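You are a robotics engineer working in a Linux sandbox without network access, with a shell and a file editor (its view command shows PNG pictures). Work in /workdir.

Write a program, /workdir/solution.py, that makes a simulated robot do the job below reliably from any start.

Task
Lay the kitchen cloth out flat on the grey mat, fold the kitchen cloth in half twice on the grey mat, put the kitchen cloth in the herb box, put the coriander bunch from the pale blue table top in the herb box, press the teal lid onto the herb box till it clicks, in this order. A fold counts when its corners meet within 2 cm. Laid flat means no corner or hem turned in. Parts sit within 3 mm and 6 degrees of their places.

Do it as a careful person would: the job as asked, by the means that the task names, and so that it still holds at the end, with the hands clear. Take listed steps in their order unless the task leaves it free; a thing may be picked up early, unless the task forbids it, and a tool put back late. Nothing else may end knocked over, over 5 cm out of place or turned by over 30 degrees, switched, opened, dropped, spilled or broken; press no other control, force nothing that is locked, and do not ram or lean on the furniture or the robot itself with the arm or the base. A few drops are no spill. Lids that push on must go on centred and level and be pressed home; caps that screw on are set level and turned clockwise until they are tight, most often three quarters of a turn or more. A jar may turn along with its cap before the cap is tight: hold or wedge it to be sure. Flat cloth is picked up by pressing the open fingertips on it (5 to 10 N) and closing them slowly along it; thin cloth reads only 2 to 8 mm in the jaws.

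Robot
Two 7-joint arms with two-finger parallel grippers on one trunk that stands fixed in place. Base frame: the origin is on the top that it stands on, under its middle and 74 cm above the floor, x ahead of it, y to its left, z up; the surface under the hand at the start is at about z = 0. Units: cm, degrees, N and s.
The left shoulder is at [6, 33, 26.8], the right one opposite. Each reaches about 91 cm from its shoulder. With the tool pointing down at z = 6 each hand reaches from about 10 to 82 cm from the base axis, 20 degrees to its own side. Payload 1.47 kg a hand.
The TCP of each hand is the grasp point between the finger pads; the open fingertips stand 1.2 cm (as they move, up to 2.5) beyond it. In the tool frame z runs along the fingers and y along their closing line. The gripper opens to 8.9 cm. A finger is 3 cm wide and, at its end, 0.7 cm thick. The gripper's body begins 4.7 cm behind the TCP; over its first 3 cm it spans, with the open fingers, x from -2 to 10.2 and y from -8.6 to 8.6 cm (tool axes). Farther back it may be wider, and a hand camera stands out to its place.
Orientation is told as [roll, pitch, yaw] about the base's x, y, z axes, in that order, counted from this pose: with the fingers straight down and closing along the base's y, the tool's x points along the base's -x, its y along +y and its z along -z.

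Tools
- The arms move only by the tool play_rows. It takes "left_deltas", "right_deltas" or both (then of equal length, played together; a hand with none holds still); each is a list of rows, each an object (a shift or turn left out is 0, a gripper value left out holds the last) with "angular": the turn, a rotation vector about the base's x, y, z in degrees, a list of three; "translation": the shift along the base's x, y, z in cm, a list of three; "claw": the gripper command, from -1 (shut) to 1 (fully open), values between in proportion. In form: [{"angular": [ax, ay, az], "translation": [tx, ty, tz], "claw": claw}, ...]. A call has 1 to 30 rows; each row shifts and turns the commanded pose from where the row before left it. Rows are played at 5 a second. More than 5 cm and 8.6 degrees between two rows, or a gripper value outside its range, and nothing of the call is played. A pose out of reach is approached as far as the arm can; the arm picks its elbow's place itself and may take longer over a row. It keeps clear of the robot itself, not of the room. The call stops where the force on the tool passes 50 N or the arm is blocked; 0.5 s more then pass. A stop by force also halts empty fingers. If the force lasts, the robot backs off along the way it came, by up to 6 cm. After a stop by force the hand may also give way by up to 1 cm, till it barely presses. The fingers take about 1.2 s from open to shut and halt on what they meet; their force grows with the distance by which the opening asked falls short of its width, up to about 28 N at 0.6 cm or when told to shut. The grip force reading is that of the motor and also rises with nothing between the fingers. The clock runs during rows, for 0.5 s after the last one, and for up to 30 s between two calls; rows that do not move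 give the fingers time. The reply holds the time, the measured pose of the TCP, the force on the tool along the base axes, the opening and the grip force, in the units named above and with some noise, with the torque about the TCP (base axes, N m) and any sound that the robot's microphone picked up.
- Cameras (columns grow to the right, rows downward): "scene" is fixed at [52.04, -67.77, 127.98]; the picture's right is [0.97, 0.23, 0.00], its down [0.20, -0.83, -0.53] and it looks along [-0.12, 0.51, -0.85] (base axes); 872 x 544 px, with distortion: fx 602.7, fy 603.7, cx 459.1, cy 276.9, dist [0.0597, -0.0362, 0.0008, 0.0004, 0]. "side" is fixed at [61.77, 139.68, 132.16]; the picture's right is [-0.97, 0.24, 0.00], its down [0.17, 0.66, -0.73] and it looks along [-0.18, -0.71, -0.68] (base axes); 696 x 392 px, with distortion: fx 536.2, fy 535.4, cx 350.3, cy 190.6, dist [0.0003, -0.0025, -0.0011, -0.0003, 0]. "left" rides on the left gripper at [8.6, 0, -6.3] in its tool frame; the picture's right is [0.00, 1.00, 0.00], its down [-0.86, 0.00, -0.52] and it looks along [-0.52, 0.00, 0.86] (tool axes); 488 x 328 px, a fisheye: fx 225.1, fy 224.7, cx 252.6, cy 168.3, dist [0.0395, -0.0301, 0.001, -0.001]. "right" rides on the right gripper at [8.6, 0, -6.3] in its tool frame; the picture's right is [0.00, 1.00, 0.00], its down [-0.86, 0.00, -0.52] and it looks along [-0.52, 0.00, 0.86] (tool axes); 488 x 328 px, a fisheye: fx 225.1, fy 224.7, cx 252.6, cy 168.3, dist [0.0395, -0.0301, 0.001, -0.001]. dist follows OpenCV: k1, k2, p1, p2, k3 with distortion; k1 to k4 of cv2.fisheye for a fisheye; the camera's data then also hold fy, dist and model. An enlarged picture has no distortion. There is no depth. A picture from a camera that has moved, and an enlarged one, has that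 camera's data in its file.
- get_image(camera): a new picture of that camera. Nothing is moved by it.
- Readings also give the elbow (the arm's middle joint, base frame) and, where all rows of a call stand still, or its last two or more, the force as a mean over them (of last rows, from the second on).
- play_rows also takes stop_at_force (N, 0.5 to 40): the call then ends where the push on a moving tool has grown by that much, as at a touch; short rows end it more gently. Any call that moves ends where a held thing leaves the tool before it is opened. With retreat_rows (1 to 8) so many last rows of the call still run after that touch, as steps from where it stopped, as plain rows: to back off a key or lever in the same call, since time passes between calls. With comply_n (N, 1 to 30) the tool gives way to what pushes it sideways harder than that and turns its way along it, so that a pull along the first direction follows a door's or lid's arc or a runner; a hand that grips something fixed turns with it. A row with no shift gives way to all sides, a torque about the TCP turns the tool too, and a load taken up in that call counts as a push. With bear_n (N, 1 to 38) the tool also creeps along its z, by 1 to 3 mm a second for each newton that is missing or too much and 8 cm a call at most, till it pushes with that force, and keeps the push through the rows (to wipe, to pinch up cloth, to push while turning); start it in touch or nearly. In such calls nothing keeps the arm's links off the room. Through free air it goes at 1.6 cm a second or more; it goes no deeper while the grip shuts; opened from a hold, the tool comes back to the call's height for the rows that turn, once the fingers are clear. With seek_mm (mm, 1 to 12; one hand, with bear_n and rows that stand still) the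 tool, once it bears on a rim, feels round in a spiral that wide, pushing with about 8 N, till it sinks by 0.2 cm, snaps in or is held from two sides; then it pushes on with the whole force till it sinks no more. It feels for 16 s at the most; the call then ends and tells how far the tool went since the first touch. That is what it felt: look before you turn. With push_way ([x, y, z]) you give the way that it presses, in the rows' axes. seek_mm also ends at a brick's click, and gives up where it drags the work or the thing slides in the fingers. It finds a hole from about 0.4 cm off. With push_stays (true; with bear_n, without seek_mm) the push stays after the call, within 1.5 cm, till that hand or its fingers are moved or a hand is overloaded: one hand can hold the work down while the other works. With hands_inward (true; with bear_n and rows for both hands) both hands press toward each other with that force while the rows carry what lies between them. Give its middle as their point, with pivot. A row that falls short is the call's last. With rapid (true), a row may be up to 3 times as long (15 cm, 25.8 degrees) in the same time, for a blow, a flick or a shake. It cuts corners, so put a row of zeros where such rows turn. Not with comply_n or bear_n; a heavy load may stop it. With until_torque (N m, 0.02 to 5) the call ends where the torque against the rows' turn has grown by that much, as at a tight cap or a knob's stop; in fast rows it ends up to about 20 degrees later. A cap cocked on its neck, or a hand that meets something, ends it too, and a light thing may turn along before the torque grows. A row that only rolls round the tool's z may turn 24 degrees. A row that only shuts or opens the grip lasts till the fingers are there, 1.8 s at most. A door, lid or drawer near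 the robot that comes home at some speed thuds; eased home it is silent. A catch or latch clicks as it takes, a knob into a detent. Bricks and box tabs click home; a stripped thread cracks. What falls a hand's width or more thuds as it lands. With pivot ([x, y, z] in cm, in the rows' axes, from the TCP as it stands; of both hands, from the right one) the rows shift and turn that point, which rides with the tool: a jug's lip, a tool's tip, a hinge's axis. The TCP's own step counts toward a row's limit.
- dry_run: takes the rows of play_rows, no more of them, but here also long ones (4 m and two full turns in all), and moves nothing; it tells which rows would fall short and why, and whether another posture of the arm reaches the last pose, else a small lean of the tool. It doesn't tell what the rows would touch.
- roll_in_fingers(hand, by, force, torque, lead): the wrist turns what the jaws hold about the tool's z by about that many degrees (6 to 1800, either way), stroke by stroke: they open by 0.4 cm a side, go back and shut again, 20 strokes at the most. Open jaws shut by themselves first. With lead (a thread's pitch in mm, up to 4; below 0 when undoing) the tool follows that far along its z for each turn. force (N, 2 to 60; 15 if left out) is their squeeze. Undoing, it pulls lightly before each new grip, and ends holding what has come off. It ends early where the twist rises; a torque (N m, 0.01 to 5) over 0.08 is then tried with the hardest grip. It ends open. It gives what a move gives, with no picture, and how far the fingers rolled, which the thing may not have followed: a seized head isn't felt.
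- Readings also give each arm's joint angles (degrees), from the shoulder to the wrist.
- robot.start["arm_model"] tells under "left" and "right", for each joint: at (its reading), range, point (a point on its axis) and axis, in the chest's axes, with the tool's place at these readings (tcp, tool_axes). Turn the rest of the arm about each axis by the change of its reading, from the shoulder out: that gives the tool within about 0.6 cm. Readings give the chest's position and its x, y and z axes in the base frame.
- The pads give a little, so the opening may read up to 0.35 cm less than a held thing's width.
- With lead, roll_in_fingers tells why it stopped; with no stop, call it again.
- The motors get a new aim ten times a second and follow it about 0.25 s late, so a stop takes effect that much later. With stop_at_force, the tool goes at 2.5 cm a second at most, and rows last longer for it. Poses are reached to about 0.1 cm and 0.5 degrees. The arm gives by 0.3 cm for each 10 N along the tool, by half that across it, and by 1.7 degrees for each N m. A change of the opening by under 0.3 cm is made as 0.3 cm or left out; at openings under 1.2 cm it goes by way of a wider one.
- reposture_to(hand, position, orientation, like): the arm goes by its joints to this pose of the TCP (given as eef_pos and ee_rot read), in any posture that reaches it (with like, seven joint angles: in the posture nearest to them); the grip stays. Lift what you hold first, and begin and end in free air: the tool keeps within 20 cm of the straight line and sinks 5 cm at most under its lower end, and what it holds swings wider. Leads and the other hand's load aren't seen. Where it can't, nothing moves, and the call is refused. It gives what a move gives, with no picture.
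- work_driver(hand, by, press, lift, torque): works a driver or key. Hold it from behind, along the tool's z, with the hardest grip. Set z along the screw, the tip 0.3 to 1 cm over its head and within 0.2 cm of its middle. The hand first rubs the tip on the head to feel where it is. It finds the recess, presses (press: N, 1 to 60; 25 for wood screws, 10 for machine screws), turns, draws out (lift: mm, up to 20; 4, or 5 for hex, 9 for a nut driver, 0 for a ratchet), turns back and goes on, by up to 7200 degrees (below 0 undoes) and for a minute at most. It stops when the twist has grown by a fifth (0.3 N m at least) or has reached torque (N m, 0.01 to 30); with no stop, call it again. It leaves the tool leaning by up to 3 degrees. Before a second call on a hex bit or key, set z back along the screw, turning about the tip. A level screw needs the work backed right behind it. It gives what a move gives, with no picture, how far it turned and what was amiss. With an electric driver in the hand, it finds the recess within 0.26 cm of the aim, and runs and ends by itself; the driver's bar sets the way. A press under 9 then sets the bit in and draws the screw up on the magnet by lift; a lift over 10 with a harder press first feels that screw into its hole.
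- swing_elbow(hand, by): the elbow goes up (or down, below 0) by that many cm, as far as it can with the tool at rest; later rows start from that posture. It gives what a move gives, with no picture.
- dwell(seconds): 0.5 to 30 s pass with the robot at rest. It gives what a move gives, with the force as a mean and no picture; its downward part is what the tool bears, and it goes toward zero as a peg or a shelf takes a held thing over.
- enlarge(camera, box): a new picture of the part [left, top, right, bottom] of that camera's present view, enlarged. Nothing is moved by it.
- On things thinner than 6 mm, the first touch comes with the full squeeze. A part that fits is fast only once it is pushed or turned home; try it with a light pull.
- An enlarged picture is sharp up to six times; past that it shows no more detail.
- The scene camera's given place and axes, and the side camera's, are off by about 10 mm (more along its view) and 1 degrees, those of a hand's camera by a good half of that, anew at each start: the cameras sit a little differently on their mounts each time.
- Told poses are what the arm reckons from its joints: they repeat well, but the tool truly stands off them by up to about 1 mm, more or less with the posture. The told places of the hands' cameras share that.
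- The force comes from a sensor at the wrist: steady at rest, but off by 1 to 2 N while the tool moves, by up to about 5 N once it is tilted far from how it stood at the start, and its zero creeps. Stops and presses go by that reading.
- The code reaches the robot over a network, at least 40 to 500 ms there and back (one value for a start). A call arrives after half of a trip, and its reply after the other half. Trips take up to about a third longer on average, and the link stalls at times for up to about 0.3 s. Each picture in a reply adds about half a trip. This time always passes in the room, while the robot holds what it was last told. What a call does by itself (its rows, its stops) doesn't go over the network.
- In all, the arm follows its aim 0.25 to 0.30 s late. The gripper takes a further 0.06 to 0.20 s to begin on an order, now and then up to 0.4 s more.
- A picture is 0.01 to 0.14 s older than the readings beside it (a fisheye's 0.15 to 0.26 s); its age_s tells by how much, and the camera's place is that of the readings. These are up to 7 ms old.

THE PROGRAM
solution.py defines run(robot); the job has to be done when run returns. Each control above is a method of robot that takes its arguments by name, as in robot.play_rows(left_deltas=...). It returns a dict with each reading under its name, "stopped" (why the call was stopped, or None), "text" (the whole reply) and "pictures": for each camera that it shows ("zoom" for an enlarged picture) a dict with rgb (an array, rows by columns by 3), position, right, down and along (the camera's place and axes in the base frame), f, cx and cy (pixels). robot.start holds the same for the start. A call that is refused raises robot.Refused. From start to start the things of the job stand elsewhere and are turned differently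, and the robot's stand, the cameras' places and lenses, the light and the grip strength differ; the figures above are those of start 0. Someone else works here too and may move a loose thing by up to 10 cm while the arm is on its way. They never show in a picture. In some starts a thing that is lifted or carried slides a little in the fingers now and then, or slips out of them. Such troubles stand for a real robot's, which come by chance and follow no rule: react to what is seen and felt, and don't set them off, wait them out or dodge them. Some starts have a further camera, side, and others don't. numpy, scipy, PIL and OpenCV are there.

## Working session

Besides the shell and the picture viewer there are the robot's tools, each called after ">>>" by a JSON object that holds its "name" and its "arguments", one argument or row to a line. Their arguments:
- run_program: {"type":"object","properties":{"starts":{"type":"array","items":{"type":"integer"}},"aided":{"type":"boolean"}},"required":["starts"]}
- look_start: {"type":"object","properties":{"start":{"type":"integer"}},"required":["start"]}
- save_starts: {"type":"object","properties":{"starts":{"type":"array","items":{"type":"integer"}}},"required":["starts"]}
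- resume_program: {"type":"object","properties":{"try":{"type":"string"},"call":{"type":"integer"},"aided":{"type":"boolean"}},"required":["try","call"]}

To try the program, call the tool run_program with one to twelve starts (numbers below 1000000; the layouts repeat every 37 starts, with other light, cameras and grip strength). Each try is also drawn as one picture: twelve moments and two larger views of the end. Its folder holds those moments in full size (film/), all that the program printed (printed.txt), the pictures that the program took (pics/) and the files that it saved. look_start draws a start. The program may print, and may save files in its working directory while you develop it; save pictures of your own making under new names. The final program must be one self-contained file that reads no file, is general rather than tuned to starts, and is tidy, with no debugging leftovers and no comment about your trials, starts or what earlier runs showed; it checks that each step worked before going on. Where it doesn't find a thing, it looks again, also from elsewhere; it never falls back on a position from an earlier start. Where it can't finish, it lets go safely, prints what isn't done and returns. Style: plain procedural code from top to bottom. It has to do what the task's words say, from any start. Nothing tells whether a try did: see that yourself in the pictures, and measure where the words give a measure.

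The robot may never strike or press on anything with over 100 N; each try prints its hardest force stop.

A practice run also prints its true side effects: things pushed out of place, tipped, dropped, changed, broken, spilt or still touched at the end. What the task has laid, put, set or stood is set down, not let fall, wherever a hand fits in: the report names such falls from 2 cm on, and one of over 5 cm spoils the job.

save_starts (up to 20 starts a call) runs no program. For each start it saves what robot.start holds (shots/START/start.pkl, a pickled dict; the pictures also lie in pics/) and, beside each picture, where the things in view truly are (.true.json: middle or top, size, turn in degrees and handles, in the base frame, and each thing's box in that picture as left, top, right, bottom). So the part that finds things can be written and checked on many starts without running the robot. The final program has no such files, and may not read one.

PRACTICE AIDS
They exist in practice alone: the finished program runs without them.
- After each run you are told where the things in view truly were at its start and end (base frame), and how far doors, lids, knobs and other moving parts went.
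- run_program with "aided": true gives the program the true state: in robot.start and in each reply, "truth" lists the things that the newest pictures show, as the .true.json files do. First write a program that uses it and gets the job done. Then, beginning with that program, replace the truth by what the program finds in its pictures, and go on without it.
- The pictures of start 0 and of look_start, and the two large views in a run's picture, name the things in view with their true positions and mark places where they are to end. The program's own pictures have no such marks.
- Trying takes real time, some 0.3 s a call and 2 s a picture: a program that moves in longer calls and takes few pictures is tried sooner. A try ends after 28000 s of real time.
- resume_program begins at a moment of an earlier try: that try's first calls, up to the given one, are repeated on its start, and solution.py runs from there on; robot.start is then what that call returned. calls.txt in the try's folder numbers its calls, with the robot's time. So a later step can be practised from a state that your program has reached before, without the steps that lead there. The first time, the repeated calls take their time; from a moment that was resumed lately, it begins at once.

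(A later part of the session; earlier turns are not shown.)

```bash
cd /workdir; cat dev/cloth.py
```

```text
import itertools
from core import *

CLOTH_SIZE = (32.5, 25.5)
DIAGONAL = 41.4
CHECK = 4.0
PINCH = 6.5
INWARD = {"left": -1.0, "right": 1.0}
FACING = {"left": -270.0, "right": -90.0}


def tidied(mask, radius):
    disc = cv2.getStructuringElement(cv2.MORPH_ELLIPSE, (2 * int(radius) + 1,) * 2)
    return cv2.morphologyEx(cv2.morphologyEx(mask.astype(np.uint8), cv2.MORPH_CLOSE, disc), cv2.MORPH_OPEN, disc) > 0


def cloth_mask(view):
    rgb = cv2.GaussianBlur(view["rgb"], (0, 0), 0.08 / view["step"] + 0.3)
    light, warm, red = tones(rgb)
    plain = view["seen"] & (warm < 0.35) & (light > 4)
    warm, red = warm - np.percentile(warm[plain], 75), red - np.percentile(red[plain], 75)
    checks = (red > 0.62) & view["seen"] & (light > 3.4)
    near = ndimage.distance_transform_edt(~checks) * view["step"] < 3.6
    mask = (warm > 0.33) & (red > 0.08) & near & view["seen"]
    labels, count = ndimage.label(tidied(mask, 0.3 / view["step"]))
    if not count:
        return None
    index = np.arange(1, count + 1)
    mix = np.minimum(ndimage.sum(checks, labels, index), ndimage.sum(red < 0.5, labels, index))
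    if mix.max() * view["step"] ** 2 < 8:
        return None
    return ndimage.binary_fill_holes(labels == index[mix.argmax()])


def outline_of(view, mask):
    """The mask's outline as world points 0.1 cm apart, counter-clockwise."""
    contours, _ = cv2.findContours(mask.astype(np.uint8), cv2.RETR_EXTERNAL, cv2.CHAIN_APPROX_NONE)
    pixels = max(contours, key=len)[:, 0]
    points = ndimage.gaussian_filter1d(view["xy"][pixels[:, 1], pixels[:, 0]], 1.5, axis=0, mode="wrap")
    if cv2.contourArea(points.astype(np.float32), oriented=True) < 0:
        points = points[::-1]
    run = np.r_[0, np.cumsum(np.linalg.norm(np.diff(points, axis=0), axis=1))]
    return np.stack([np.interp(np.arange(0, run[-1], 0.1), run, column) for column in points.T], axis=1)


def cross(a, b):
    return a[..., 0] * b[..., 1] - a[..., 1] * b[..., 0]


def find_tips(view, mask, outline):
    """The outline's convex tips; 'clean' tells how much each looks like one bare corner of the cloth."""
    ahead, behind = np.roll(outline, -25, axis=0) - outline, np.roll(outline, 25, axis=0) - outline
    opening = np.degrees(np.arctan2(cross(ahead, behind), np.sum(ahead * behind, axis=1))) % 360
    peaks = np.flatnonzero((opening < 145) & (opening == ndimage.minimum_filter1d(opening, 35, mode="wrap")))
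    red = ndimage.gaussian_filter(tones(view["rgb"])[2], 0.2 / view["step"])
    slope = np.gradient(red, axis=0) + 1j * np.gradient(red, axis=1)
    inside = ndimage.distance_transform_edt(mask) * view["step"] > 0.55
    tips = []
    for peak in peaks:
        sides, rough = [], 0.0
        for way in (1, -1):
            points = outline[(peak + way * np.arange(6, 42)) % len(outline)]
            _, spread, axes = np.linalg.svd(points - points.mean(axis=0), full_matrices=False)
            sides.append(axes[0] * np.sign(axes[0] @ (points[-1] - points[0])))
            rough = max(rough, spread[1] / 6)
        angle = (heading(sides[1]) - heading(sides[0])) % 360
        inward = towards(heading(sides[0]) + angle / 2)
        patch = slope[inside & (np.linalg.norm(view["xy"] - outline[peak], axis=-1) < 6)]
        grain = np.sum(patch ** 4 / (np.abs(patch) ** 2 + 1e-12)) / (np.sum(np.abs(patch) ** 2) + 1e-9)
        aligned = -np.real(grain * np.exp(-4j * np.radians(heading(inward))))
        clean = np.clip(aligned / 0.6, 0, 1) * np.exp(-((angle - 87) / 28) ** 2 - (rough / 0.25) ** 2)
        tips.append({"at": outline[peak], "inward": inward, "sides": sides, "angle": angle, "clean": clean,
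                     "aligned": aligned, "rough": rough})
    return tips


def check_runs_on(view, tip, size=12.0):
    """How well the check pattern at a tip carries on into the cloth, as it does where no other layer covers it."""
    red = ndimage.gaussian_filter(tones(view["rgb"])[2], 0.15 / view["step"])
    ticks = np.arange(0.6, 0.6 + size, 0.25)
    blocks = round(size / CHECK)
    best = -1.0
    for first, second, scale in itertools.product(range(-12, 13, 3), range(-12, 13, 3), (0.95, 1.0, 1.05)):
        axes = np.array([towards(heading(tip["inward"]) + angle) for angle in (first - 45, second + 45)])
        points = tip["at"] + scale * np.stack(np.meshgrid(ticks, ticks, indexing="ij"), axis=-1) @ axes
        patch = ndimage.map_coordinates(red, np.moveaxis(points - view["xy"][0, 0], -1, 0) / view["step"], order=1)
        wave = np.exp(2j * np.pi * ticks / CHECK)
        waves = np.array([(patch * along).reshape(blocks, -1, blocks, len(ticks) // blocks).mean(axis=(1, 3))
                          for along in (wave[:, None], wave[None])])
        waves = waves / np.maximum(np.abs(waves), 0.06)
        best = max(best, np.real(waves * np.conj(waves[:, :1, :1])).min(axis=0).mean())
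    return best


def read_cloth(view):
    mask = cloth_mask(view)
    if mask is None:
        return None
    outline = outline_of(view, mask)
    centre, size, angle = cv2.minAreaRect(outline.astype(np.float32))
    if size[0] < size[1]:
        size, angle = size[::-1], angle + 90
    whole = not np.any(ndimage.binary_dilation(mask, iterations=3) & ~ndimage.binary_erosion(view["seen"]))
    return {"view": view, "mask": mask, "outline": outline, "tips": find_tips(view, mask, outline), "whole": whole,
            "area": mask.sum() * view["step"] ** 2, "centre": np.array(centre), "size": np.array(size), "angle": angle}


def fit_sides(outline, centre, angle, size):
    """The four straight sides that follow most of an outline, and how far the outline stays from each corner."""
    def misfit(values, stiffness):
        corners = values.reshape(4, 2)
        sides = np.roll(corners, -1, axis=0) - corners
        ways = sides / np.linalg.norm(sides, axis=1, keepdims=True)
        outside = cross(outline[::4, None] - corners, ways).max(axis=1)
        return np.r_[softened(outside, 0.25), stiffness * (sides[0] + sides[2]), 0.1 * stiffness * sides[0] @ ways[1]]

    corners = centre + (np.array([[1, 1], [-1, 1], [-1, -1], [1, -1]]) * size / 2) @ frame_of(angle)
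    for stiffness in (3.0, 0.2):
        corners = optimize.least_squares(misfit, corners.ravel(), args=(stiffness,)).x.reshape(4, 2)
    long, short = corners[[0, 3]].mean(axis=0) - corners[1:3].mean(axis=0), corners[:2].mean(axis=0) - corners[2:].mean(axis=0)
    return {"centre": corners.mean(axis=0), "angle": heading(long), "size": np.linalg.norm([long, short], axis=1),
            "corners": corners, "diagonals": np.linalg.norm(corners[:2] - corners[2:], axis=1),
            "gaps": np.linalg.norm(outline[None] - corners[:, None], axis=2).min(axis=1)}


def cloth_places(pictures):
    """Where wide pictures show the cloth."""
    shapes = [read_cloth(top_view(corrected(picture), now["mat"]["centre"] + [0, 12], 42, 1.0, 0.25)) for picture in pictures]
    return [shape["centre"] for shape in shapes if shape and shape["area"] > 60]


def see_cloth(guess, half=26.0, z=0.6):
    """The cloth's shape as seen from above; the search widens if it is not where it was expected."""
    middle = now["mat"]["centre"]
    elsewhere = [middle + [-8, 32], middle, middle + [8, 30], middle + [-6, -12]]
    for _ in range(7):
        picture = corrected(look("left", guess, half, z))
        shape = read_cloth(top_view(picture, guess, half, z, 0.12))
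        if shape and shape["whole"]:
            return dict(shape, box=fit_sides(shape["outline"], shape["centre"], shape["angle"], shape["size"]))
        places = cloth_places([shoot("left")]) or [elsewhere[0]]
        guess, half, elsewhere = places[0], 27.0, elsewhere[1:] + elsewhere[:1]
    raise Trouble("the cloth is not to be seen")


def ground_at(xy):
    mat = now["mat"]
    return MAT_Z * np.all(np.abs((xy - mat["centre"]) @ frame_of(mat["angle"]).T) < mat["size"] / 2)


def finger_reach(width):
    """How far the fingertips stand beyond the grasp point."""
    return 2.5 - 1.3 * (width / FULL_WIDTH) ** 1.5


def grip_pose(hand, xy, yaw, width, period=180.0, lean=(0, 0)):
    """The pose in which the fingertips, opened this wide, just meet the cloth at this place."""
    pose = aim(hand, xy, 3.0, yaw, lean, period)
    axes = axes_of(pose)
    height = ground_at(xy) + 0.2 + np.abs(axes[2, :2]) @ [1.5, width / 2 + 0.7]
    pose[:3] = np.r_[xy, height] - finger_reach(width) * axes[:, 2]
    return pose


def come_down(poses, width):
    travel({hand: raised(pose, pose[2] + 3.5) for hand, pose in poses.items()}, height=10, width=width)
    move({hand: [pose] for hand, pose in poses.items()}, speed=8)


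def pinch(grips, width, ways=None, shut=0.0):
    """Press the open fingertips on the cloth and close them along it; given a way, the finger on that side stays put."""
    shifts = {hand: ways[hand] * width / 2 if ways else np.zeros(2) for hand in grips}
    come_down({hand: grip - np.r_[shifts[hand], 0, 0, 0, 0] for hand, grip in grips.items()}, width)
    play({hand: [STILL] * 2 for hand in grips}, bear_n=10)
    play({hand: [{"claw": claw_for(step), "translation": [*shift / 6, 0.001]} for step in np.linspace(width, shut, 7)[1:]] + [STILL]
          for hand, shift in shifts.items()}, bear_n=10)
    need_hold(grips)


def spread(ways, widths, pull=0.0):
    """With the shut fingertips pressed on the cloth, draw one out the given way; the other follows by the pull only."""
    steps = {hand: np.linspace(0, widths[hand], 10) for hand in ways}
    play({hand: [STILL] * 2 for hand in ways}, bear_n=8)
    play({hand: [{"claw": claw_for(after), "translation": [*(((after - before) / 2 + pull / 9) * way),
                                                            finger_reach(after) - finger_reach(before)]}
                 for before, after in zip(steps[hand], steps[hand][1:])] + [STILL] for hand, way in ways.items()}, bear_n=10)


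def holds(hand):
    return 0.015 < width_of(hand) < 3.5


def need_hold(hands):
    if not all(holds(hand) for hand in hands):
        raise Trouble("the cloth is not in the fingers")


def let_go(hands, width=4.4):
    if width:
        set_jaws(hands, width)
    move({hand: [backed(pose_of(hand), 8)] for hand in hands})


def put_cloth_down():
    """Bring whatever the hands still hold of the cloth down on to the mat, and let go of it."""
    holders = [hand for hand in HANDS if holds(hand)]
    for hand in HANDS:
        if hand not in holders:
            let_go([hand], FULL_WIDTH)
            travel({hand: park_pose(hand)})
    middle = now["mat"]["centre"]
    if any(pose_of(hand)[2] > 6 for hand in holders):
        gap = max(hand_gap(), 26) if len(holders) == 2 else 0
        yaws = {hand: pose_of(hand)[3] for hand in HANDS}
        steps = [pair_poses(middle + [shift, 0], gap, 0, z, yaws) for shift, z in ((-6, 24), (6, 5))]
        move({hand: [step[hand] for step in steps] for hand in holders}, speed=15)
    if holders:
        let_go(holders)


def pair_poses(middle, gap, turn, z, yaws, lean=(0, 0)):
    """Poses of both hands, a gap apart on a line turned so far from the y axis."""
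    half = gap / 2 * towards(90 + turn)
    return {"left": aim("left", middle + half, z, yaws["left"] + turn, lean),
            "right": aim("right", middle - half, z, yaws["right"] + turn, lean)}


def through(steps):
    return {hand: [step[hand] for step in steps] for hand in HANDS}


def pick_up(shape):
    """Pinch the cloth near a tip of its outline with the left hand, and lift it."""
    def grip_at(tip):
        return grip_pose("left", tip["at"] + 3 * tip["inward"], heading(tip["inward"]), 5.0)

    def cost(tip):
        return strain("left", grip_at(tip)) - tip["clean"] - np.linalg.norm(tip["at"] - shape["centre"]) / 12

    grip = grip_at(min(shape["tips"], key=cost))
    pinch({"left": grip}, 5.0)
    top = hang_pose("left")
    move({"left": [aim("left", grip, 18, grip[3]), aim("left", (2 * grip[:2] + top[:2]) / 3, 42, grip[3])]})


def hang_place():
    return np.array([35.0, np.clip(now["mat"]["centre"][1], 6, 30)])


def hang_pose(hand, shift=0.0, z=57.0, twist=0.0):
    pose = aim(hand, hang_place() + [7, -6 * INWARD[hand]], 57, FACING[hand] - INWARD[hand] * twist, (0, 40 * INWARD[hand]))
    return pose + [shift - 7, 0, z - 57, 0, 0, 0]


def side_pose(hand, point, back):
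    """The hand held level with its camera on top, pointing at a point from this far back."""
    way = 105 * INWARD[hand]
    return backed(np.r_[point, way - 180, 88 * towards(way)], back)


def hanging_tips(views, index):
    """The downward tips of the hanging cloth in one view; the other views show what lies behind it."""
    logs = [np.log(cv2.GaussianBlur(view["rgb"], (0, 0), 1.0) + 8) for view in views]
    warm = [log[..., 0] - log[..., 2] for log in logs]
    change = np.min([np.abs(logs[index] - log).max(axis=-1) for log in logs if log is not logs[index]], axis=0)
    view = views[index]
    plain = np.median(np.min(warm, axis=0)[view["seen"]])
    mask = (warm[index] - np.min(warm, axis=0) > 0.22) | (change > 0.15) & (warm[index] > plain + 0.6)
    labels, count = ndimage.label(tidied(mask & view["seen"], 0.15 / view["step"]))
    if not count:
        return []
    mask = ndimage.binary_fill_holes(labels == 1 + np.bincount(labels.ravel())[1:].argmax())
    if mask.sum() * view["step"] ** 2 < 10:
        return []
    hidden = view["xy"][~view["seen"]]
    tips = [tip for tip in find_tips(view, mask, outline_of(view, mask))
            if tip["inward"][1] > 0.2 and np.all(np.linalg.norm(hidden - tip["at"], axis=1) > 0.5)]
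    return sorted(tips, key=lambda tip: tip["at"][1])[:4]


def meeting_point(starts, ends):
    """The point nearest to several rays, and its greatest distance from them."""
    across = np.array([np.eye(3) - np.outer(unit(end - start), unit(end - start)) for start, end in zip(starts, ends)])
    point = np.linalg.solve(across.sum(axis=0), np.einsum("nij,nj->i", across, starts))
    return point, np.linalg.norm(np.einsum("nij,nj->ni", across, point - starts), axis=1).max()


def lowest_tip(pictures, shifts, origin, axes):
    """The lowest tip of the cloth, from pictures with the cloth shifted along x, and the way from it into the cloth."""
    views = [plane_view(picture, [0, 30], 26, 0.12, origin, axes) for picture in pictures]
    offsets = np.outer(shifts, [1.0, 0, 0])
    found = []
    for tips in itertools.product(*(hanging_tips(views, index) for index in range(len(views)))):
        point, miss = meeting_point(pictures[0]["position"] - offsets,
                                    origin + np.array([tip["at"] for tip in tips]) @ axes - offsets)
        if miss < 1.0 and np.linalg.norm((point - origin)[:2]) < 15 and point[2] > 5:
            found.append((point[2] + 6 * miss, point, unit(sum(tip["inward"] for tip in tips)) @ axes))
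    return min(found, key=lambda entry: entry[0])[1:] if found else None


def watch_pose(hand):
    return side_pose(hand, np.r_[hang_place(), 28], 21)


def find_lowest(taker, height, twist):
    """Show the hanging cloth to the other hand's camera, lower each time, till its lowest tip is found."""
    holder, watch = other(taker), watch_pose(taker)
    move({taker: [watch], holder: [hang_pose(holder, -7, height, twist)]}, speed=20, widths={taker: FULL_WIDTH})
    if now["reading"][taker + "_elbow"][2] < 48:
        now["reading"] = now["robot"].swing_elbow(hand=taker, by=30)
    for drop, shifts in ((0, (-7, 0, 7)), (5, (7, 0, -7)), (13, (-7, 0, 7))):
        pictures = []
        for shift in shifts:
            if pictures or drop:
                move({holder: [hang_pose(holder, shift, height - drop, twist)]}, speed=7)
            rest(2.0 if pictures else 3.5)
            pictures.append(corrected(shoot(taker)))
        found = lowest_tip(pictures, shifts, np.r_[hang_place(), 0], np.array([axes_of(watch)[:, 1], [0, 0, 1]]))
        if found:
            return found[0] - hang_pose(holder, 0, height - drop)[:3], found[1]
    raise Trouble("no tip of the hanging cloth is to be seen")


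def take_lowest(taker, depth, height, twist):
    """Let the cloth hang from the other hand and take its lowest tip this deep; tells how long it hung."""
    holder = other(taker)
    drop, inward = find_lowest(taker, height, twist)
    top = hang_pose(holder, np.clip(2 - drop[0], -7, 7), min(57, 23 - drop[2]), twist)
    point = top[:3] + drop + depth * inward
    move({holder: [top], taker: [side_pose(taker, point, 14)]}, speed=7)
    rest(1.5)
    move({taker: [side_pose(taker, point, 1)]}, speed=10)
    set_jaws([taker], 0)
    return np.linalg.norm(drop)


def hand_gap():
    return np.linalg.norm(pose_of("left")[:3] - pose_of("right")[:3])


def swing_round(stations, gap):
    """Take both hands through pairs of poses while they keep this gap, so that the cloth between them stays slack."""
    steps, before = [], {hand: pose_of(hand) for hand in HANDS}
    for after in stations:
        for share in np.linspace(0, 1, 7)[1:]:
            step = {hand: before[hand] + share * (after[hand] - before[hand]) for hand in HANDS}
            line = step["left"][:3] - step["right"][:3]
            for hand in HANDS:
                step[hand][:3] -= INWARD[hand] * (gap * unit(line) - line) / 2
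            steps.append(step)
        before = after
    move(through(steps), speed=15)


def hand_over(taker):
    """Swing the hand that took the lowest tip up beside the other one, which then lets the cloth fall straight."""
    holder, gap = other(taker), max(hand_gap() - 3, 21)
    level = {hand: aim(hand, hang_place() - [0, INWARD[hand] * gap / 2], 42, FACING[hand], (0, 40 * INWARD[hand]))
             for hand in HANDS}
    top = hang_pose(taker, -3, 56)
    beside = aim(holder, top[:2] - [0, INWARD[holder] * 0.9 * gap], 56 - 0.43 * gap, FACING[holder], (0, 35 * INWARD[holder]))
    swing_round([level, {taker: top, holder: beside}], gap)
    set_jaws([holder], FULL_WIDTH)
    move({holder: [backed(pose_of(holder), 8)]})


def stretch(middle, gap, z, yaws):
    """Draw the hands apart in small steps until the cloth between them is taut; gives the gap that just spans it."""
    def pull():
        return (force_on("right")[1] - force_on("left")[1]) / 2

    slack = pull()
    for _ in range(10):
        gap += 0.9
        move(through([pair_poses(middle, gap, 0, z, yaws)]), speed=4)
        need_hold(HANDS)
        if pull() - slack > 0.7:
            return gap - 0.2 - (pull() - slack) / 3
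    return gap


def hold_diagonal(holder, passes):
    """Pass the cloth from hand to hand by its lowest tip until the hands hold opposite corners."""
    depth, misses = 1.8, 0
    while misses < 3 and passes < 5:
        taker = other(holder)
        length = take_lowest(taker, depth, 55 if passes else 49, (0, 50, -25)[misses])
        need_hold([holder])
        if not holds(taker) or passes and width_of(taker) > 0.6 and not misses:
            depth, misses = 0.9 if holds(taker) else 2.3, misses + 1
            let_go([taker], FULL_WIDTH)
        elif passes and length > 32.5:
            return
        else:
            hand_over(taker)
            holder, passes, depth, misses = taker, passes + 1, 1.8, 0
    raise Trouble("the cloth does not come to hang from one corner")


def lay_triangle(free):
    """Trail the cloth, held by its diagonal, on to the mat; one hand lets go and finds the tip of the upper half."""
    middle, gap = now["mat"]["centre"] + [0, 2], hand_gap()
    swing_round([pair_poses(middle - [8, 0], gap - 3, 0, 29, FACING)], gap - 3)
    slope = ((-15, 27), (-9, 22), (2, 10), (8, 5.5), (13, 5))
    move(through([pair_poses(middle + [x, 0], gap + 3.3, 0, z, FACING) for x, z in slope]), speed=15)
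    let_go([free])
    travel({free: view_pose(free, middle - [0, 9 * INWARD[free]], 36, -180 + 60 * INWARD[free])}, width=FULL_WIDTH)
    view = top_view(corrected(shoot(free, middle + [2, 0], 17)), middle + [2, 0], 19, 0.7, 0.12)
    shape = read_cloth(view)
    tips = [dict(tip, upper=check_runs_on(view, tip)) for tip in (shape["tips"] if shape else [])
            if tip["inward"][0] > 0.5 and abs(tip["at"][1] - middle[1]) < 14 and 50 < tip["angle"] < 130]
    tips.sort(key=lambda tip: -tip["upper"])
    if tips and tips[0]["upper"] > min(0.85, tips[1]["upper"] + 0.4 if tips[1:] else 1):
        return tips[0]
    return None


def corner_grips(hand, place, way):
    """The two poses, half a turn apart, for a pinch that ends at this place and closes along this way."""
    return [grip_pose(hand, place, heading(way) + turn, PINCH, 360) for turn in (90, -90)]


def plan_lay(grips, ways, way):
    """How to hang the cloth from a long edge and trail it over the mat, this way along x; hands with ways are yet to pinch."""
    middle, line = now["mat"]["centre"] + [2, 0], grips["left"][:2] - grips["right"][:2]
    centre, turn = grips["right"][:2] + line / 2, wrap(heading(line) - 90)
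    gap = min(np.linalg.norm(line) - 0.5, CLOTH_SIZE[0] - 8)
    start, end = middle + [-0.5 - 20.5 * way, 0], middle + [8.5 * way, 0]
    yaws = {hand: grips[hand][3] - turn * (hand in ways) for hand in HANDS}
    lift = [{hand: aim(hand, centre + share * (start - centre) - INWARD[hand] * gap / 2 * towards(90 + turn * (1 - share)),
                       z, yaws[hand] + (1 - share) * (grips[hand][3] - yaws[hand]), (1 - share) * grips[hand][4:])
             for hand in HANDS} for share, z in ((0.05, 10), (0.3, 18), (0.5, 23), (0.75, 26), (1, 27))]
    paths = through([grips, *lift, pair_poses(end, gap, 0, 3, yaws)])
    cost = abs(turn) / 150 + sum(strain(hand, path[0]) + 0.5 * strain(hand, path[-1]) for hand, path in paths.items())
    jump = max(np.abs(np.diff(path, axis=0)[:, 3]).max() for path in paths.values())
    if jump > 120 or clearance(*paths.values()) < 0:
        cost = np.inf
    return {"grips": {hand: grips[hand] for hand in ways}, "ways": ways, "lift": lift, "yaws": yaws, "start": start,
            "end": end, "gap": gap, "cost": cost, "turn": turn}


def lay_cloth(plan):
    """Pinch up, hang and trail the cloth; the fingers open along the pinched corners, which smooths them out again."""
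    start, end, yaws = plan["start"], plan["end"], plan["yaws"]
    way = unit(end - start)
    pinch(plan["grips"], PINCH, plan["ways"])
    move(through(plan["lift"]), speed=15)
    gap = stretch(start, plan["gap"], 27, yaws)
    slope = ((start + 5 * way, 22), (end - 7 * way, 7.5))
    steps = [pair_poses(place, gap, 0, z, yaws) for place, z in slope]
    outward = {hand: -inward @ frame_of(-plan["turn"]) for hand, inward in plan["ways"].items()}
    places = {hand: end - [0, INWARD[hand] * gap / 2] + (hand not in outward) * 2 * way for hand in HANDS}
    steps.append({hand: aim(hand, places[hand], 5.2, yaws[hand]) for hand in HANDS})
    steps.append({hand: grip_pose(hand, places[hand] - 2 * outward.get(hand, np.zeros(2)), yaws[hand], 0, 360) for hand in HANDS})
    move(through(steps), speed=15)
    spread(outward, dict.fromkeys(outward, PINCH + 1), 1.5)
    let_go(HANDS, PINCH + 1)


def open_out(shape):
    """Get the corners of a long edge of the heap into the hands, by way of its diagonal, and lay it out from them."""
    pick_up(shape)
    holder, passes, free = "left", 0, "left"
    for _ in range(5):
        hold_diagonal(holder, passes)
        tip = lay_triangle(free)
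        holder, passes, held = other(free), int(tip is not None), pose_of(other(free))
        if tip and (tip["at"][1] - now["mat"]["centre"][1] - 2) * INWARD[free] < 0:
            short, long = (towards(heading(tip["inward"]) + turn * INWARD[free]) for turn in (-45, 45))
            way = unit(short + 0.15 * long)
            plan = min((plan_lay({holder: held, free: grip}, {free: way}, -1)
                        for grip in corner_grips(free, tip["at"] + 0.3 * short + 1.3 * long + PINCH * way, way)),
                       key=lambda plan: plan["cost"])
            if plan["cost"] < 8:
                return lay_cloth(plan)
        move({holder: [raised(held, 22), aim(holder, (held[:2] + 2 * hang_place()) / 3, 46, held[3])], free: [park_pose(free)]})
        free = holder if tip else free
    raise Trouble("no corner of the cloth comes to lie bare")


def best_edge(shape):
    """The best plan to lay the cloth anew, with the same face up, from the bare corners of a long edge; None if there is none."""
    best, most = None, 0.0
    for tips, way in itertools.product(itertools.permutations(shape["tips"], 2), (-1, 1)):
        line = tips[0]["at"] - tips[1]["at"]
        clean = min(0.4, *(tip["clean"] for tip in tips))
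        slant = max(abs(wrap(heading(tip["inward"]) - heading(line) - way * angle)) for tip, angle in zip(tips, (135, 45)))
        if abs(np.linalg.norm(line) - CLOTH_SIZE[0] + 1) > 2.5 or slant > 25 or clean < 0.08:
            continue
        ways = {hand: tip["inward"] for hand, tip in zip(HANDS, tips)}
        for grips in itertools.product(*(corner_grips(hand, tip["at"] + 7.8 * ways[hand], ways[hand])
                                         for hand, tip in zip(HANDS, tips))):
            plan = plan_lay(dict(zip(HANDS, grips)), ways, way)
            merit = clean / (1 + plan["cost"] / 2)
            if plan["cost"] < 6 and merit > most:
                best, most = plan, merit
    return best


def lies_open(shape, slack):
    """Whether the cloth lies spread out on the mat, with its long side along y and its size right within the slack."""
    box, mat = shape["box"], now["mat"]
    inside = np.abs((box["corners"] - mat["centre"]) @ frame_of(mat["angle"]).T) < mat["size"] / 2 + 0.7
    return (np.all(np.abs(box["size"] - CLOTH_SIZE) < slack + 0.2) and shape["area"] > np.prod(np.subtract(CLOTH_SIZE, slack))
            and inside.all() and abs(wrap(box["angle"] - 90, 180)) < 15)


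def pull_corners(box, first):
    """Smooth two opposite corners outward, and draw the diagonal between them out to its length."""
    frame, grips, ways, widths = frame_of(box["angle"]), {}, {}, {}
    for hand, index in zip(HANDS, sorted((first, first + 2), key=lambda index: -box["corners"][index, 1])):
        corner = box["corners"][index]
        way = ways[hand] = unit(np.sign((corner - box["centre"]) @ frame.T) @ frame)
        widths[hand] = 6.0 if box["gaps"][index] > 0.45 else 0.0
        lean = aim(hand, corner - (5 - widths[hand] / 2) * way, 3, heading(way) - 90)[4:]
        grips[hand] = grip_pose(hand, corner - 6 * way, heading(way) - 90, 0, lean=lean)
    come_down(grips, 0)
    spread(ways, widths, np.clip(DIAGONAL + 0.2 - box["diagonals"][first], 0, 3.5) / 2)
    let_go(HANDS, None)


def flatten(guess):
    """Work the cloth out until it lies flat and square on the mat; gives its shape."""
    lays = pulls = 0
    for _ in range(24):
        shape = see_cloth(guess)
        box, guess = shape["box"], now["mat"]["centre"]
        faults = DIAGONAL - box["diagonals"] + np.maximum(box["gaps"][:2], box["gaps"][2:])
        if lies_open(shape, 0.5) and box["gaps"].max() < 1.0 and np.ptp(box["diagonals"]) < 1.0 + 0.4 * pulls:
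            return shape
        try:
            if lies_open(shape, 2.5) and box["gaps"].max() < 5 - pulls and pulls < 5:
                pulls += 1
                pull_corners(box, faults.argmax())
                continue
            plan = best_edge(shape) if lays < 3 else None
            lays, pulls = lays + 1 if plan else 0, 0
            lay_cloth(plan) if plan else open_out(shape)
        except Trouble:
            put_cloth_down()
    raise Trouble("the cloth does not come to lie flat")
```

```bash
cd /workdir; cat dev/folds.py; echo ------; cat dev/things.py; echo ------; cat dev/dbg.py; echo ------; cat dev/drive.py; echo ------; cat dev/batch.py; echo ------; cat solution.py; echo; ls runs | tail -30; cat dev/show.py dev/shapes.py
```

```text
from cloth import *


def fold_poses(middle, line, gap, z, apart, lean=0.0):
    """Both hands with their fingertips at this height, a gap apart on a line, leaning apart and back from the way they go."""
    poses = {}
    for hand in HANDS:
        place = middle - INWARD[hand] * gap / 2 * towards(line)
        pose = aim(hand, place, z + 2.5, line - 180, INWARD[hand] * apart * towards(line) - lean * towards(line - 90))
        pose[:3] = np.r_[place, z] - finger_reach(0) * axes_of(pose)[:, 2]
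        poses[hand] = pose
    return poses


def plan_fold(centre, line, length, half):
    """Grips at both ends of a fold line, and poses in which the two halves hang and are trailed down on to the mat."""
    mat, gap = now["mat"]["centre"], length - 3.2
    start = np.array([mat[0] - 4.5 - 0.75 * half, mat[1] + np.clip(10 - mat[1], -4, 4)])
    for apart in range(0, 24, 3):
        grips = {hand: grip_pose(hand, centre - INWARD[hand] * gap / 2 * towards(line), line - 180, 4.4, 360,
                                 INWARD[hand] * apart * towards(line)) for hand in HANDS}
        lift = [fold_poses(centre + share * (start - centre), line + share * (90 - line), gap - 0.5, half + rise, apart)
                for share, rise in ((0, -4), (0.1, 3), (0.4, 4), (0.7, 4), (1, 2))]
        slope = ((1, half, 0), (11, half - 2, 0), (half + 6.2, 4.6, 16), (half + 10.2, 1.3, 35))
        down = [fold_poses(start + [run, 0], 90, gap - 0.5, z, apart, lean) for run, z, lean in slope]
        if clearance(*through([grips, *lift, *down]).values()) > 0.5:
            break
    return grips, lift, down


def fold(box):
    """Pinch up the cloth at both ends of its short middle line and lay the two halves one on the other."""
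    grips, lift, down = plan_fold(box["centre"], wrap(box["angle"] - 90, 180), box["size"][1], box["size"][0] / 2)
    pinch(grips, 4.4)
    move(through(lift), speed=12)
    rest(1)
    need_hold(HANDS)
    move(through(down), speed=14)
    let_go(HANDS, 1.5)
------
from folds import *

BOX_SIZE = (22.6, 17.6)
BOX_Z = 7.0
LID_SIZE = (23.0, 18.0)


def stow_cloth(piece, box):
    """Pinch the folded cloth at its fold and draw it in over the rim of the box, which keeps its corners trailing."""
    turn = wrap(piece["angle"] - 90, 180)
    place = piece["centre"] - (piece["size"][0] / 2 - 3.1) * towards(90 + turn)
    grip = grip_pose("right", place, turn - 180, 4.4, 360)
    travel({"left": park_pose("left")})
    pinch({"right": grip}, 4.4)

    def poses_for(way):
        slope = ((-13.5, 22), (-13.5, 18), (-6, 12), (-2, 7), (3.5, 4.6))
        return [aim("right", box["centre"] + run * towards(way), z, way - 90) for run, z in slope]

    path = min((poses_for(box["angle"] + turn) for turn in (0, 180)),
               key=lambda path: strain("right", path[0]) + strain("right", path[-1]) + max(0, path[0][0] - 58) / 4)
    move({"right": [raised(grip, 20), raised(grip, 26), raised(path[0], 26), path[0]]}, speed=16)
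    rest(1)
    need_hold(["right"])
    move({"right": path[1:]}, speed=8)
    let_go(["right"], 3.0)
------
import time,pickle,os,numpy as np,cv2,core
from core import *
LOG={}
def log(*a):
    with open('log.txt','a') as f: print(*a,file=f)
def r1(v): return np.round(np.array(v,float),1).tolist()
class Cap(BaseException): pass
class Proxy:
    def __init__(s,robot):
        s.r=robot; s.start=robot.start; s.Refused=robot.Refused; s.n=0; s.last=robot.start; s.truth=robot.start.get('truth'); s.pics=[]; s.tag=''; s.t0=time.time()
    def __getattr__(s,name):
        def f(**k):
            if s.n>=LOG.get('cap',1e9): raise Cap()
            t=time.time(); r=getattr(s.r,name)(**k); s.n+=1
            if r.get('truth'): s.truth=r['truth']
            msg=f'{s.n} {name} w{time.time()-s.t0:.0f}'
            if 'time_s' in r:
                s.last=r; msg+=f" t{r['time_s']} "+' '.join(f'{a}={b}' for a,b in k.items() if not a.endswith('deltas') and a not in('position','orientation','like'))
                for h in HANDS:
                    if h+'_deltas' in k or k.get('hand')==h:
                        msg+=f"\n     {h[0]} n{len(k.get(h+'_deltas',[]))} {r1(r[h+'_eef_pos'])} {np.round(r[h+'_ee_rot']).astype(int).tolist()} F{r1(r[h+'_wrist_force'])} w{r[h+'_width']} q{np.round(r[h+'_joint angles']).astype(int).tolist()} e{r[h+'_elbow'][2]}"
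                extra=[l for l in r['text'].split('\n') if not l.startswith(('time_s','left_','right_','chest','left joints','right joints'))]
                if r['stopped']: msg+='\n     STOP '+r['stopped'][:150]
                if extra: msg+='\n     '+' | '.join(extra)[:300]
                c=truth('kitchen cloth',r.get('truth') or [])
                if c: msg+=f"\n     cloth {c['own_corners']} {c['lies_open']} top{c['top_z']}"
            for cam,p in r.get('pictures',{}).items():
                q=dict(p); q['rgb']=cv2.imencode('.png',p['rgb'])[1]
                s.pics.append(dict(n=s.n,tag=s.tag,camera=k.get('camera'),pic=q,truth=r.get('truth'),err=dict(now['camera_error']),reading={a:b for a,b in s.last.items() if a not in('pictures','text','truth')}))
                pickle.dump(s.pics,open('pics.pkl','wb')); msg+=' '+k.get('camera','')+' '+s.tag
            log(msg); return r
        return f
def truth(name,lst=None,key='centre'):
    for t in (now['robot'].truth if lst is None else lst):
        if t['name']==name and key in t: return t
def begin(robot):
    now["lenses"]={h:(robot.start.get("pictures",{}).get(h) or robot.get_image(camera=h)["pictures"][h]) for h in HANDS}; now["camera_error"]={h:np.zeros(6) for h in HANDS}
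    p=Proxy(robot); now.update(robot=p,reading=robot.start,model=robot.start.get('arm_model') or pickle.load(open('/workdir/shots/0/start.pkl','rb'))['arm_model']); return p
def start_no(): return int(os.getcwd().split('start')[-1].split('_')[0])
def tag(t): now['robot'].tag=t; log('==',t)
def load(d):
    L=pickle.load(open(d+'/pics.pkl','rb'))
    for e in L: e['pic']['rgb']=cv2.imdecode(e['pic']['rgb'],1)
    return L
def draw(shape,extra=(),name=None,corners=None,scale=1.0):
    v=shape['view']; im=np.ascontiguousarray(np.clip(v['rgb'],0,255).astype(np.uint8)[:,:,::-1]); im[~v['seen']]//=2
    k=scale*0.1/v['step']*0+scale*v['step']/0.1; im=cv2.resize(im,None,fx=k,fy=k); o=v['xy'][0,0]
    def px(p): q=((np.array(p[:2])-o)/v['step']+.5)*k; return int(q[1]),int(q[0])
    cv2.polylines(im,[np.array([px(p) for p in shape['outline'][::3]])],True,(0,255,0),1)
    for t in shape['tips']:
        cv2.line(im,px(t['at']),px(t['at']+1.5*t['inward']),(0,0,0),2)
        cv2.putText(im,'%d/%d'%(t['clean']*100,t['angle']),px(t["at"]-2*t["inward"]-[-.5,3]),0,.62,(255,255,255),2,cv2.LINE_AA)
    for p in extra: cv2.drawMarker(im,px(p),(255,0,255),cv2.MARKER_CROSS,24,3)
    for p in corners if corners is not None else []: cv2.circle(im,px(p),7,(255,0,0),3)
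    cv2.putText(im,'%s A%d %.1fx%.1f'%(name,shape['area'],*shape['size']),(3,24),0,0.8,(0,255,255),2,cv2.LINE_AA)
    return im
def sheet(ims,cols,out='/tmp/m.png',H=None):
    if H: ims=[cv2.resize(im,(int(im.shape[1]*H/im.shape[0]),H),interpolation=cv2.INTER_AREA) for im in ims]
    rows=[np.hstack(ims[i:i+cols]) for i in range(0,len(ims),cols)]
    W=max(r.shape[1] for r in rows)
    cv2.imwrite(out,np.vstack([np.pad(r,((0,0),(0,W-r.shape[1]),(0,0))) for r in rows]))

def hook(mod,name,after=None,before=None):
    f=getattr(mod,name)
    def g(*a,**k):
        if before: before(*a,**k)
        r=f(*a,**k)
        if after: after(r,*a,**k)
        return r
    import sys
    for m in list(sys.modules.values()):
        if getattr(m,'__file__',None) and '/workdir/' in m.__file__ and getattr(m,name,None) is f: setattr(m,name,g)
------
from dbg import *
import cloth,folds,things,traceback,sys
from things import *
S={'n':0,'shape':None,'line':[],'T':None}
def note(*a): t=' '.join(str(x) for x in a); S['line'].append(t); log('NOTE',t)
def tr(): return truth('kitchen cloth') if now['robot'].truth else None
def oc(): return np.array(tr()['own_corners'])
def save(extra=()):
    sh=S['shape']; T=S['T']
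    im=draw(sh,extra,'%d.%d %s'%(start_no(),S['n'],T['lies_open'] if T else ''),T['own_corners'] if T else None)
    cv2.imwrite('shape%02d.png'%S['n'],cv2.resize(im,(520,520)))
def seen(r,*a,**k):
    S['n']+=1; S['shape']=r; S['T']=T=tr(); save(); b=r['box']
    log('SEEN',S['n'],'area %.0f'%r['area'],r1(b['size']),'gaps',r1(b['gaps']),'diag',r1(b['diagonals']),r1(b['centre']),'%.1f'%b['angle'],T and (T['lies_open'],T['top_z'],T['own_corners']))
    note('[%s]'%(T['lies_open'] if T else '%.0f'%(r['area']/8.05)))
def tipped(r,pictures,shifts,origin,axes):
    if r is None: note('notip')
    elif tr():
        c=oc()-[shifts[-1],0,0]; d=np.linalg.norm(c-r[0],axis=1); i=d.argmin()
        note('t%d e%.0f'%(i,d[i])); log(r1(r[0]),r1(r[1]),c.tolist())
def taken(r,taker,*a): note('%s%.0f/%.2f'%(taker[0],r,width_of(taker)))
def install():
    hook(cloth,'put_cloth_down',None,lambda:note('TROUBLE(%s)'%str(sys.exc_info()[1])[:60])); hook(cloth,'pull_corners',None,lambda b,f:note('pull%d %.1f/%.1f g%.1f'%(f,*b['diagonals'],b['gaps'].max())))
    hook(cloth,'lay_cloth',None,lambda p:note('lay%s%+d c%.1f'%(''.join(h[0] for h in p['grips']),np.sign(p['end'][0]-p['start'][0]),p['cost'])))
    hook(core,'survey',lambda r:pickle.dump({'err':now['camera_error'],'mat':now['mat']},open('/workdir/dev/cal/%d.pkl'%start_no(),'wb')))
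    hook(folds,'plan_fold',lambda r,*a:note('lean%.0f'%np.linalg.norm(r[0]['right'][4:]))); hook(folds,'need_hold',lambda r,h:log('HANG',r1(oc()-(pose_of('left')[:3]+pose_of('right')[:3])/2)) if tr() else None); hook(cloth,'see_cloth',seen); hook(cloth,'lowest_tip',tipped); hook(cloth,'take_lowest',taken,lambda t,*a:tag('hang'+t[0]))
    hook(cloth,'stretch',lambda r,*a:note('gap%.1f'%r)); hook(cloth,'pinch',lambda r,g,*a:note('p',*[width_of(h) for h in g]))
    hook(cloth,'lay_triangle',lambda r,g:note('apex'+g[0],'none' if r is None else 'u%.2f y%.0f'%(r['upper'],r['at'][1]-now['mat']['centre'][1]-2)),lambda g:tag('tri'))
def finish():
    print(' '.join(S['line']),'t',now['reading']['time_s'],'calls',now['robot'].n)
def variant():
    import fcntl
    with open('/tmp/variant.txt','a+') as f:
        fcntl.flock(f,fcntl.LOCK_EX); f.seek(0); n=len(f.read()); f.write('x')
    return n
def resume(robot):
    robot=begin(robot); install(); rest(.5)
    import json
    t=pickle.load(open('/workdir/dev/mats.pkl','rb'))[start_no()%37]
    now['mat']={'centre':np.array(t),'angle':90,'size':np.array([39,35.])}
    f='/workdir/dev/cal/%d.pkl'%start_no()
    if os.path.exists(f): c=pickle.load(open(f,'rb')); now['mat']=c['mat']; now['camera_error']=c['err']
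    return now['mat']['centre']

def diag(): c=oc()[:,:2]; return r1([np.linalg.norm(c[0]-c[2]),np.linalg.norm(c[1]-c[3])])
def peek(t,centre=None,half=22,cam='scene',z=10):
    tag(t); R=now['robot']; c=now['mat']['centre'] if centre is None else centre
    if cam not in S: S[cam]=R.start.get('pictures',{}).get(cam) or R.r.get_image(camera=cam)['pictures'][cam]
    p=S[cam]; u=project(p,[c[0],c[1],z]); d=half*p['f']/np.linalg.norm(p['position']-np.r_[c[:2],z]); h,w=p['rgb'].shape[:2]
    R.enlarge(camera=cam,box=[int(max(u[0]-d,0)),int(max(u[1]-d,0)),int(min(u[0]+d,w)),int(min(u[1]+d,h))])
def spr():
    c=oc(); return 'spread %.1f %.1f'%(max(np.linalg.norm(a-b) for a in c for b in c),max(np.linalg.norm((a-b)[:2]) for a in c for b in c))
def pairs():
    c=oc(); return [r1(c[i]-c[j]) for i,j in min((((0,1),(3,2)),((0,3),(1,2))),key=lambda q:sum(np.linalg.norm(c[i]-c[j]) for i,j in q))]
------
import sys; sys.path.insert(0,'/workdir/dev')
from drive import *
def T(name):
    t=truth(name); return t and {'centre':np.array(t['centre'][:2]),'angle':t['yaw'],'z':t['centre'][2],'tilt':t.get('tilt')}
def seek(name,hand,guess,half,z):
    tag(name.split()[-1]); look(hand,guess,half,z); t=T(name); return t
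def said(): return ' | '.join(l for l in now['reading']['text'].split('\n') if not l.startswith(('time_s','left_','right_','chest')))[:260]
def cloth_run():
    P=core.survey(); m=now['mat']['centre']; g=(cloth_places(P) or [m+[-8,32]])[0]
    sh=cloth.flatten(g); note('FLAT@%d'%now['robot'].n,r1(sh['box']['diagonals']),diag()); LOG['cap']+=50
    folds.fold(sh['box']); tag('strip'); sh=cloth.see_cloth(m); note('STRIP@%d'%now['robot'].n,pairs(),r1(sh['box']['size']))
    folds.fold(sh['box']); tag('quarter'); sh=cloth.see_cloth(m); note('Q@%d'%now['robot'].n,spr(),r1(sh['box']['size']),tr()['top_z'])
    b=seek('herb box','right',m+[10,-34],24,5)
    things.stow_cloth(sh['box'],b); b2=seek('herb box','right',b['centre'],17,5); note('BOX',spr(),tr()['top_z'],r1(b2['centre']-b['centre']))
def things_run():
    allt=list(now['robot'].truth); core.survey(); m=now['mat']['centre']
    k=seek('coriander bunch','right',m+[-19,-32],22,2)
    if k is None: k=seek('coriander bunch','left',m+[-19,-32],22,2)
    shoot('right')
    b=seek('herb box','right',m+[10,-34],24,5); b=seek('herb box','right',b['centre'],17,7)
    g=grip_pose('right',k['centre'],k['angle'],7.5); note('lean',r1(g[4:]))
    travel({'right':backed(g,9)},width=7.5); tag('near'); shoot('right'); move({'right':[g]},speed=10); note('off',r1(pose_of('right')-g),r1(force_on('right')))
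    set_jaws(['right'],0); note('w',width_of('right')); move({'right':[backed(g,8)]},speed=10)
    p=aim('right',b['centre'],12,b['angle'],period=180); travel({'right':p},height=16); tag('held'); shoot('right'); t=T('coriander bunch'); note('w',width_of('right'),t and (r1(t['centre']-p[:2]),t['z'],t['tilt']))
    move({'right':[raised(p,6)]},speed=10); move({'right':[raised(p,2.6)]},stop_at_force=3); note('z',pose_of('right')[2]); let_go(['right'],width_of('right')+2.5)
    l=seek('herb box lid','left',m+[18,36],24,2); l=seek('herb box lid','left',l['centre'],17,2)
    g=aim('left',l['centre'],7,l['angle'],period=180); travel({'left':g},width=5); tag('near'); shoot('left'); move({'left':[raised(g,2)]},stop_at_force=3); z=pose_of('left')[2]; note('plate',z)
    move({'left':[raised(g,z+1.0)]}); set_jaws(['left'],0); note('w',width_of('left'))
    p=min((aim('left',m+[0,-3],z+1.7,y) for y in range(-330,-60,15)),key=lambda p:abs(p[3]-g[3])/200+strain('left',p)+abs(wrap(p[3]-b['angle'],180))/300)
    travel({'left':p},height=9); move({'left':[raised(p,z)]},stop_at_force=3); let_go(['left'],5)
    l=seek('herb box lid','right',m+[0,-3],17,2); b=seek('herb box','right',b['centre'],17,7)
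    g=min((aim('right',l['centre'],z+1.3,l['angle']+f) for f in(0,180)),key=lambda p:strain('right',p)); travel({'right':g},width=5); set_jaws(['right'],0); note('w',width_of('right'))
    p=min((aim('right',b['centre'],z+9.5,b['angle']+f) for f in(0,180)),key=lambda p:strain('right',p)+abs(p[3]-g[3])/400)
    travel({'right':p},height=z+11); tag('held'); shoot('right'); t=T('herb box lid'); note('lid',t and (r1(t['centre']-b['centre']),wrap(t['angle']-b['angle'],180),t['z'],t['tilt']),r1(pose_of('right')[:3]-p[:3]))
    move({'right':[raised(p,z+5)]},stop_at_force=3); note('touch',pose_of('right')[2],said())
    for n in (12,24,36):
        play({'right':[STILL]*8},bear_n=n); note(n,pose_of('right')[2],said())
        if 'click' in now['reading']['text']: break
    let_go(['right'],5); t=seek('herb box lid','right',b['centre'],17,7); b=T('herb box'); note('end',r1(t['centre']-b['centre']),t['z'],t['tilt'])
def run(robot):
    robot=begin(robot); install(); LOG['cap']=135
    try: things_run() if start_no()>=37 else cloth_run()
    except Cap: note('CAP')
    except Exception as e: note('EXC',repr(e)[:90]); log(traceback.format_exc())
    finish()
------
import sys; sys.path.insert(0,'/workdir/dev')
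from drive import *
def run(robot):
    m=resume(robot); v=variant(); W,shut=[(6.4,0),(4.4,.45),(6.4,.45)][v%3]; note(W,shut)
    box=cloth.see_cloth(m)['box']; line=wrap(box['angle']-90,180); L=box['size'][1]
    g,lift,down=folds.plan_fold(box['centre'],line,L,box['size'][0]/2)
    g={h:grip_pose(h,box['centre']-INWARD[h]*(L-3.2)/2*towards(line),line-180,W,360,g[h][4:]) for h in HANDS}
    cloth.pinch(g,W,None,shut); w=lambda:note([width_of(h) for h in HANDS],[now['reading'][h+'_gripper_force'] for h in HANDS])
    rest(1); w(); peek('w',box['centre'],12,z=2)
    move(through(lift[:1]),speed=8); w(); move(through(lift[1:]),speed=12); rest(1); w(); note(r1(oc()-pose_of('right')[:3]))
    move(through(down),speed=14); let_go(HANDS,1.8); tag('w'); sh=cloth.see_cloth(m); note(spr(),r1(oc()-oc().mean(0)),r1(sh['box']['size']),tr()['top_z']); finish()

097_start69
097_start70
097_start71
098_start0
098_start1
098_start15
098_start16
098_start19
098_start2
098_start22
098_start28
098_start3
098_start4
098_start5
098_start6
099_start0
099_start1
099_start15
099_start16
099_start19
099_start2
099_start22
099_start28
099_start3
099_start4
099_start5
099_start6
100_start5
101_start5
102_start5
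import sys; sys.path.insert(0,'/workdir/dev')
from dbg import *
import glob
# show.py runprefix tags(comma) cols height
pre,tags,cols,H=sys.argv[1],sys.argv[2].split(','),int(sys.argv[3]),int(sys.argv[4])
starts=sys.argv[5].split(',') if len(sys.argv)>5 else None
ims=[]
for d in sorted(sum([glob.glob(f'/workdir/runs/{q}_start*') for q in pre.split('+')],[]),key=lambda d:(int(d.split('start')[-1].split('_')[0]),d)):
    if starts and d.split('start')[-1] not in starts: continue
    if not os.path.exists(d+'/pics.pkl'): continue
    for e in load(d):
        if 'all' in tags or e['tag'] in tags:
            im=np.ascontiguousarray(e['pic']['rgb'][:,:,::-1]); s=H/im.shape[0]
            im=cv2.resize(im,None,fx=s,fy=s,interpolation=cv2.INTER_AREA if s<1 else cv2.INTER_CUBIC)[:H]
            c=truth('kitchen cloth',e['truth'] or [])
            if c:
                for k,p in enumerate(project(e['pic'],c['own_corners'])*s):
                    if np.abs(p).max()<5000: cv2.circle(im,(int(p[0]),int(p[1])),4,(255,0,0),1)
            cv2.putText(im,f"{d.split('start')[-1]} {e['tag']} {e['n']}",(3,14),0,0.45,(0,255,255),1,cv2.LINE_AA); ims.append(im)
rows=[np.hstack(ims[i:i+cols]) for i in range(0,len(ims),cols)]
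W=max(r.shape[1] for r in rows)
cv2.imwrite('/tmp/m.png',np.vstack([np.pad(r,((0,0),(0,W-r.shape[1]),(0,0))) for r in rows]))
import sys,glob,cv2,numpy as np
# shapes.py run H [starts] [slice]
pre,H=sys.argv[1],int(sys.argv[2]); st=sys.argv[3].split(',') if len(sys.argv)>3 and sys.argv[3] else None
sl=eval('slice(%s)'%sys.argv[4]) if len(sys.argv)>4 else slice(0,7)
rows=[]
for d in sorted(sum([glob.glob(f'/workdir/runs/{q}_start*') for q in pre.split('+')],[]),key=lambda d:int(d.split('start')[-1])):
    if st and d.split('start')[-1] not in st: continue
    ims=[cv2.resize(cv2.imread(f),(H,H),interpolation=cv2.INTER_AREA) for f in sorted(glob.glob(d+'/shape*.png'))[sl]]
    if ims: rows.append(np.hstack(ims))
W=max(r.shape[1] for r in rows)
rows=[np.pad(r,((0,0),(0,W-r.shape[1]),(0,0))) for r in rows]
k=max(1,1900//W); rows+=[rows[0]*0]*(-len(rows)%k)
cv2.imwrite('/tmp/m.png',np.vstack([np.hstack(rows[i:i+k]) for i in range(0,len(rows),k)]))
```

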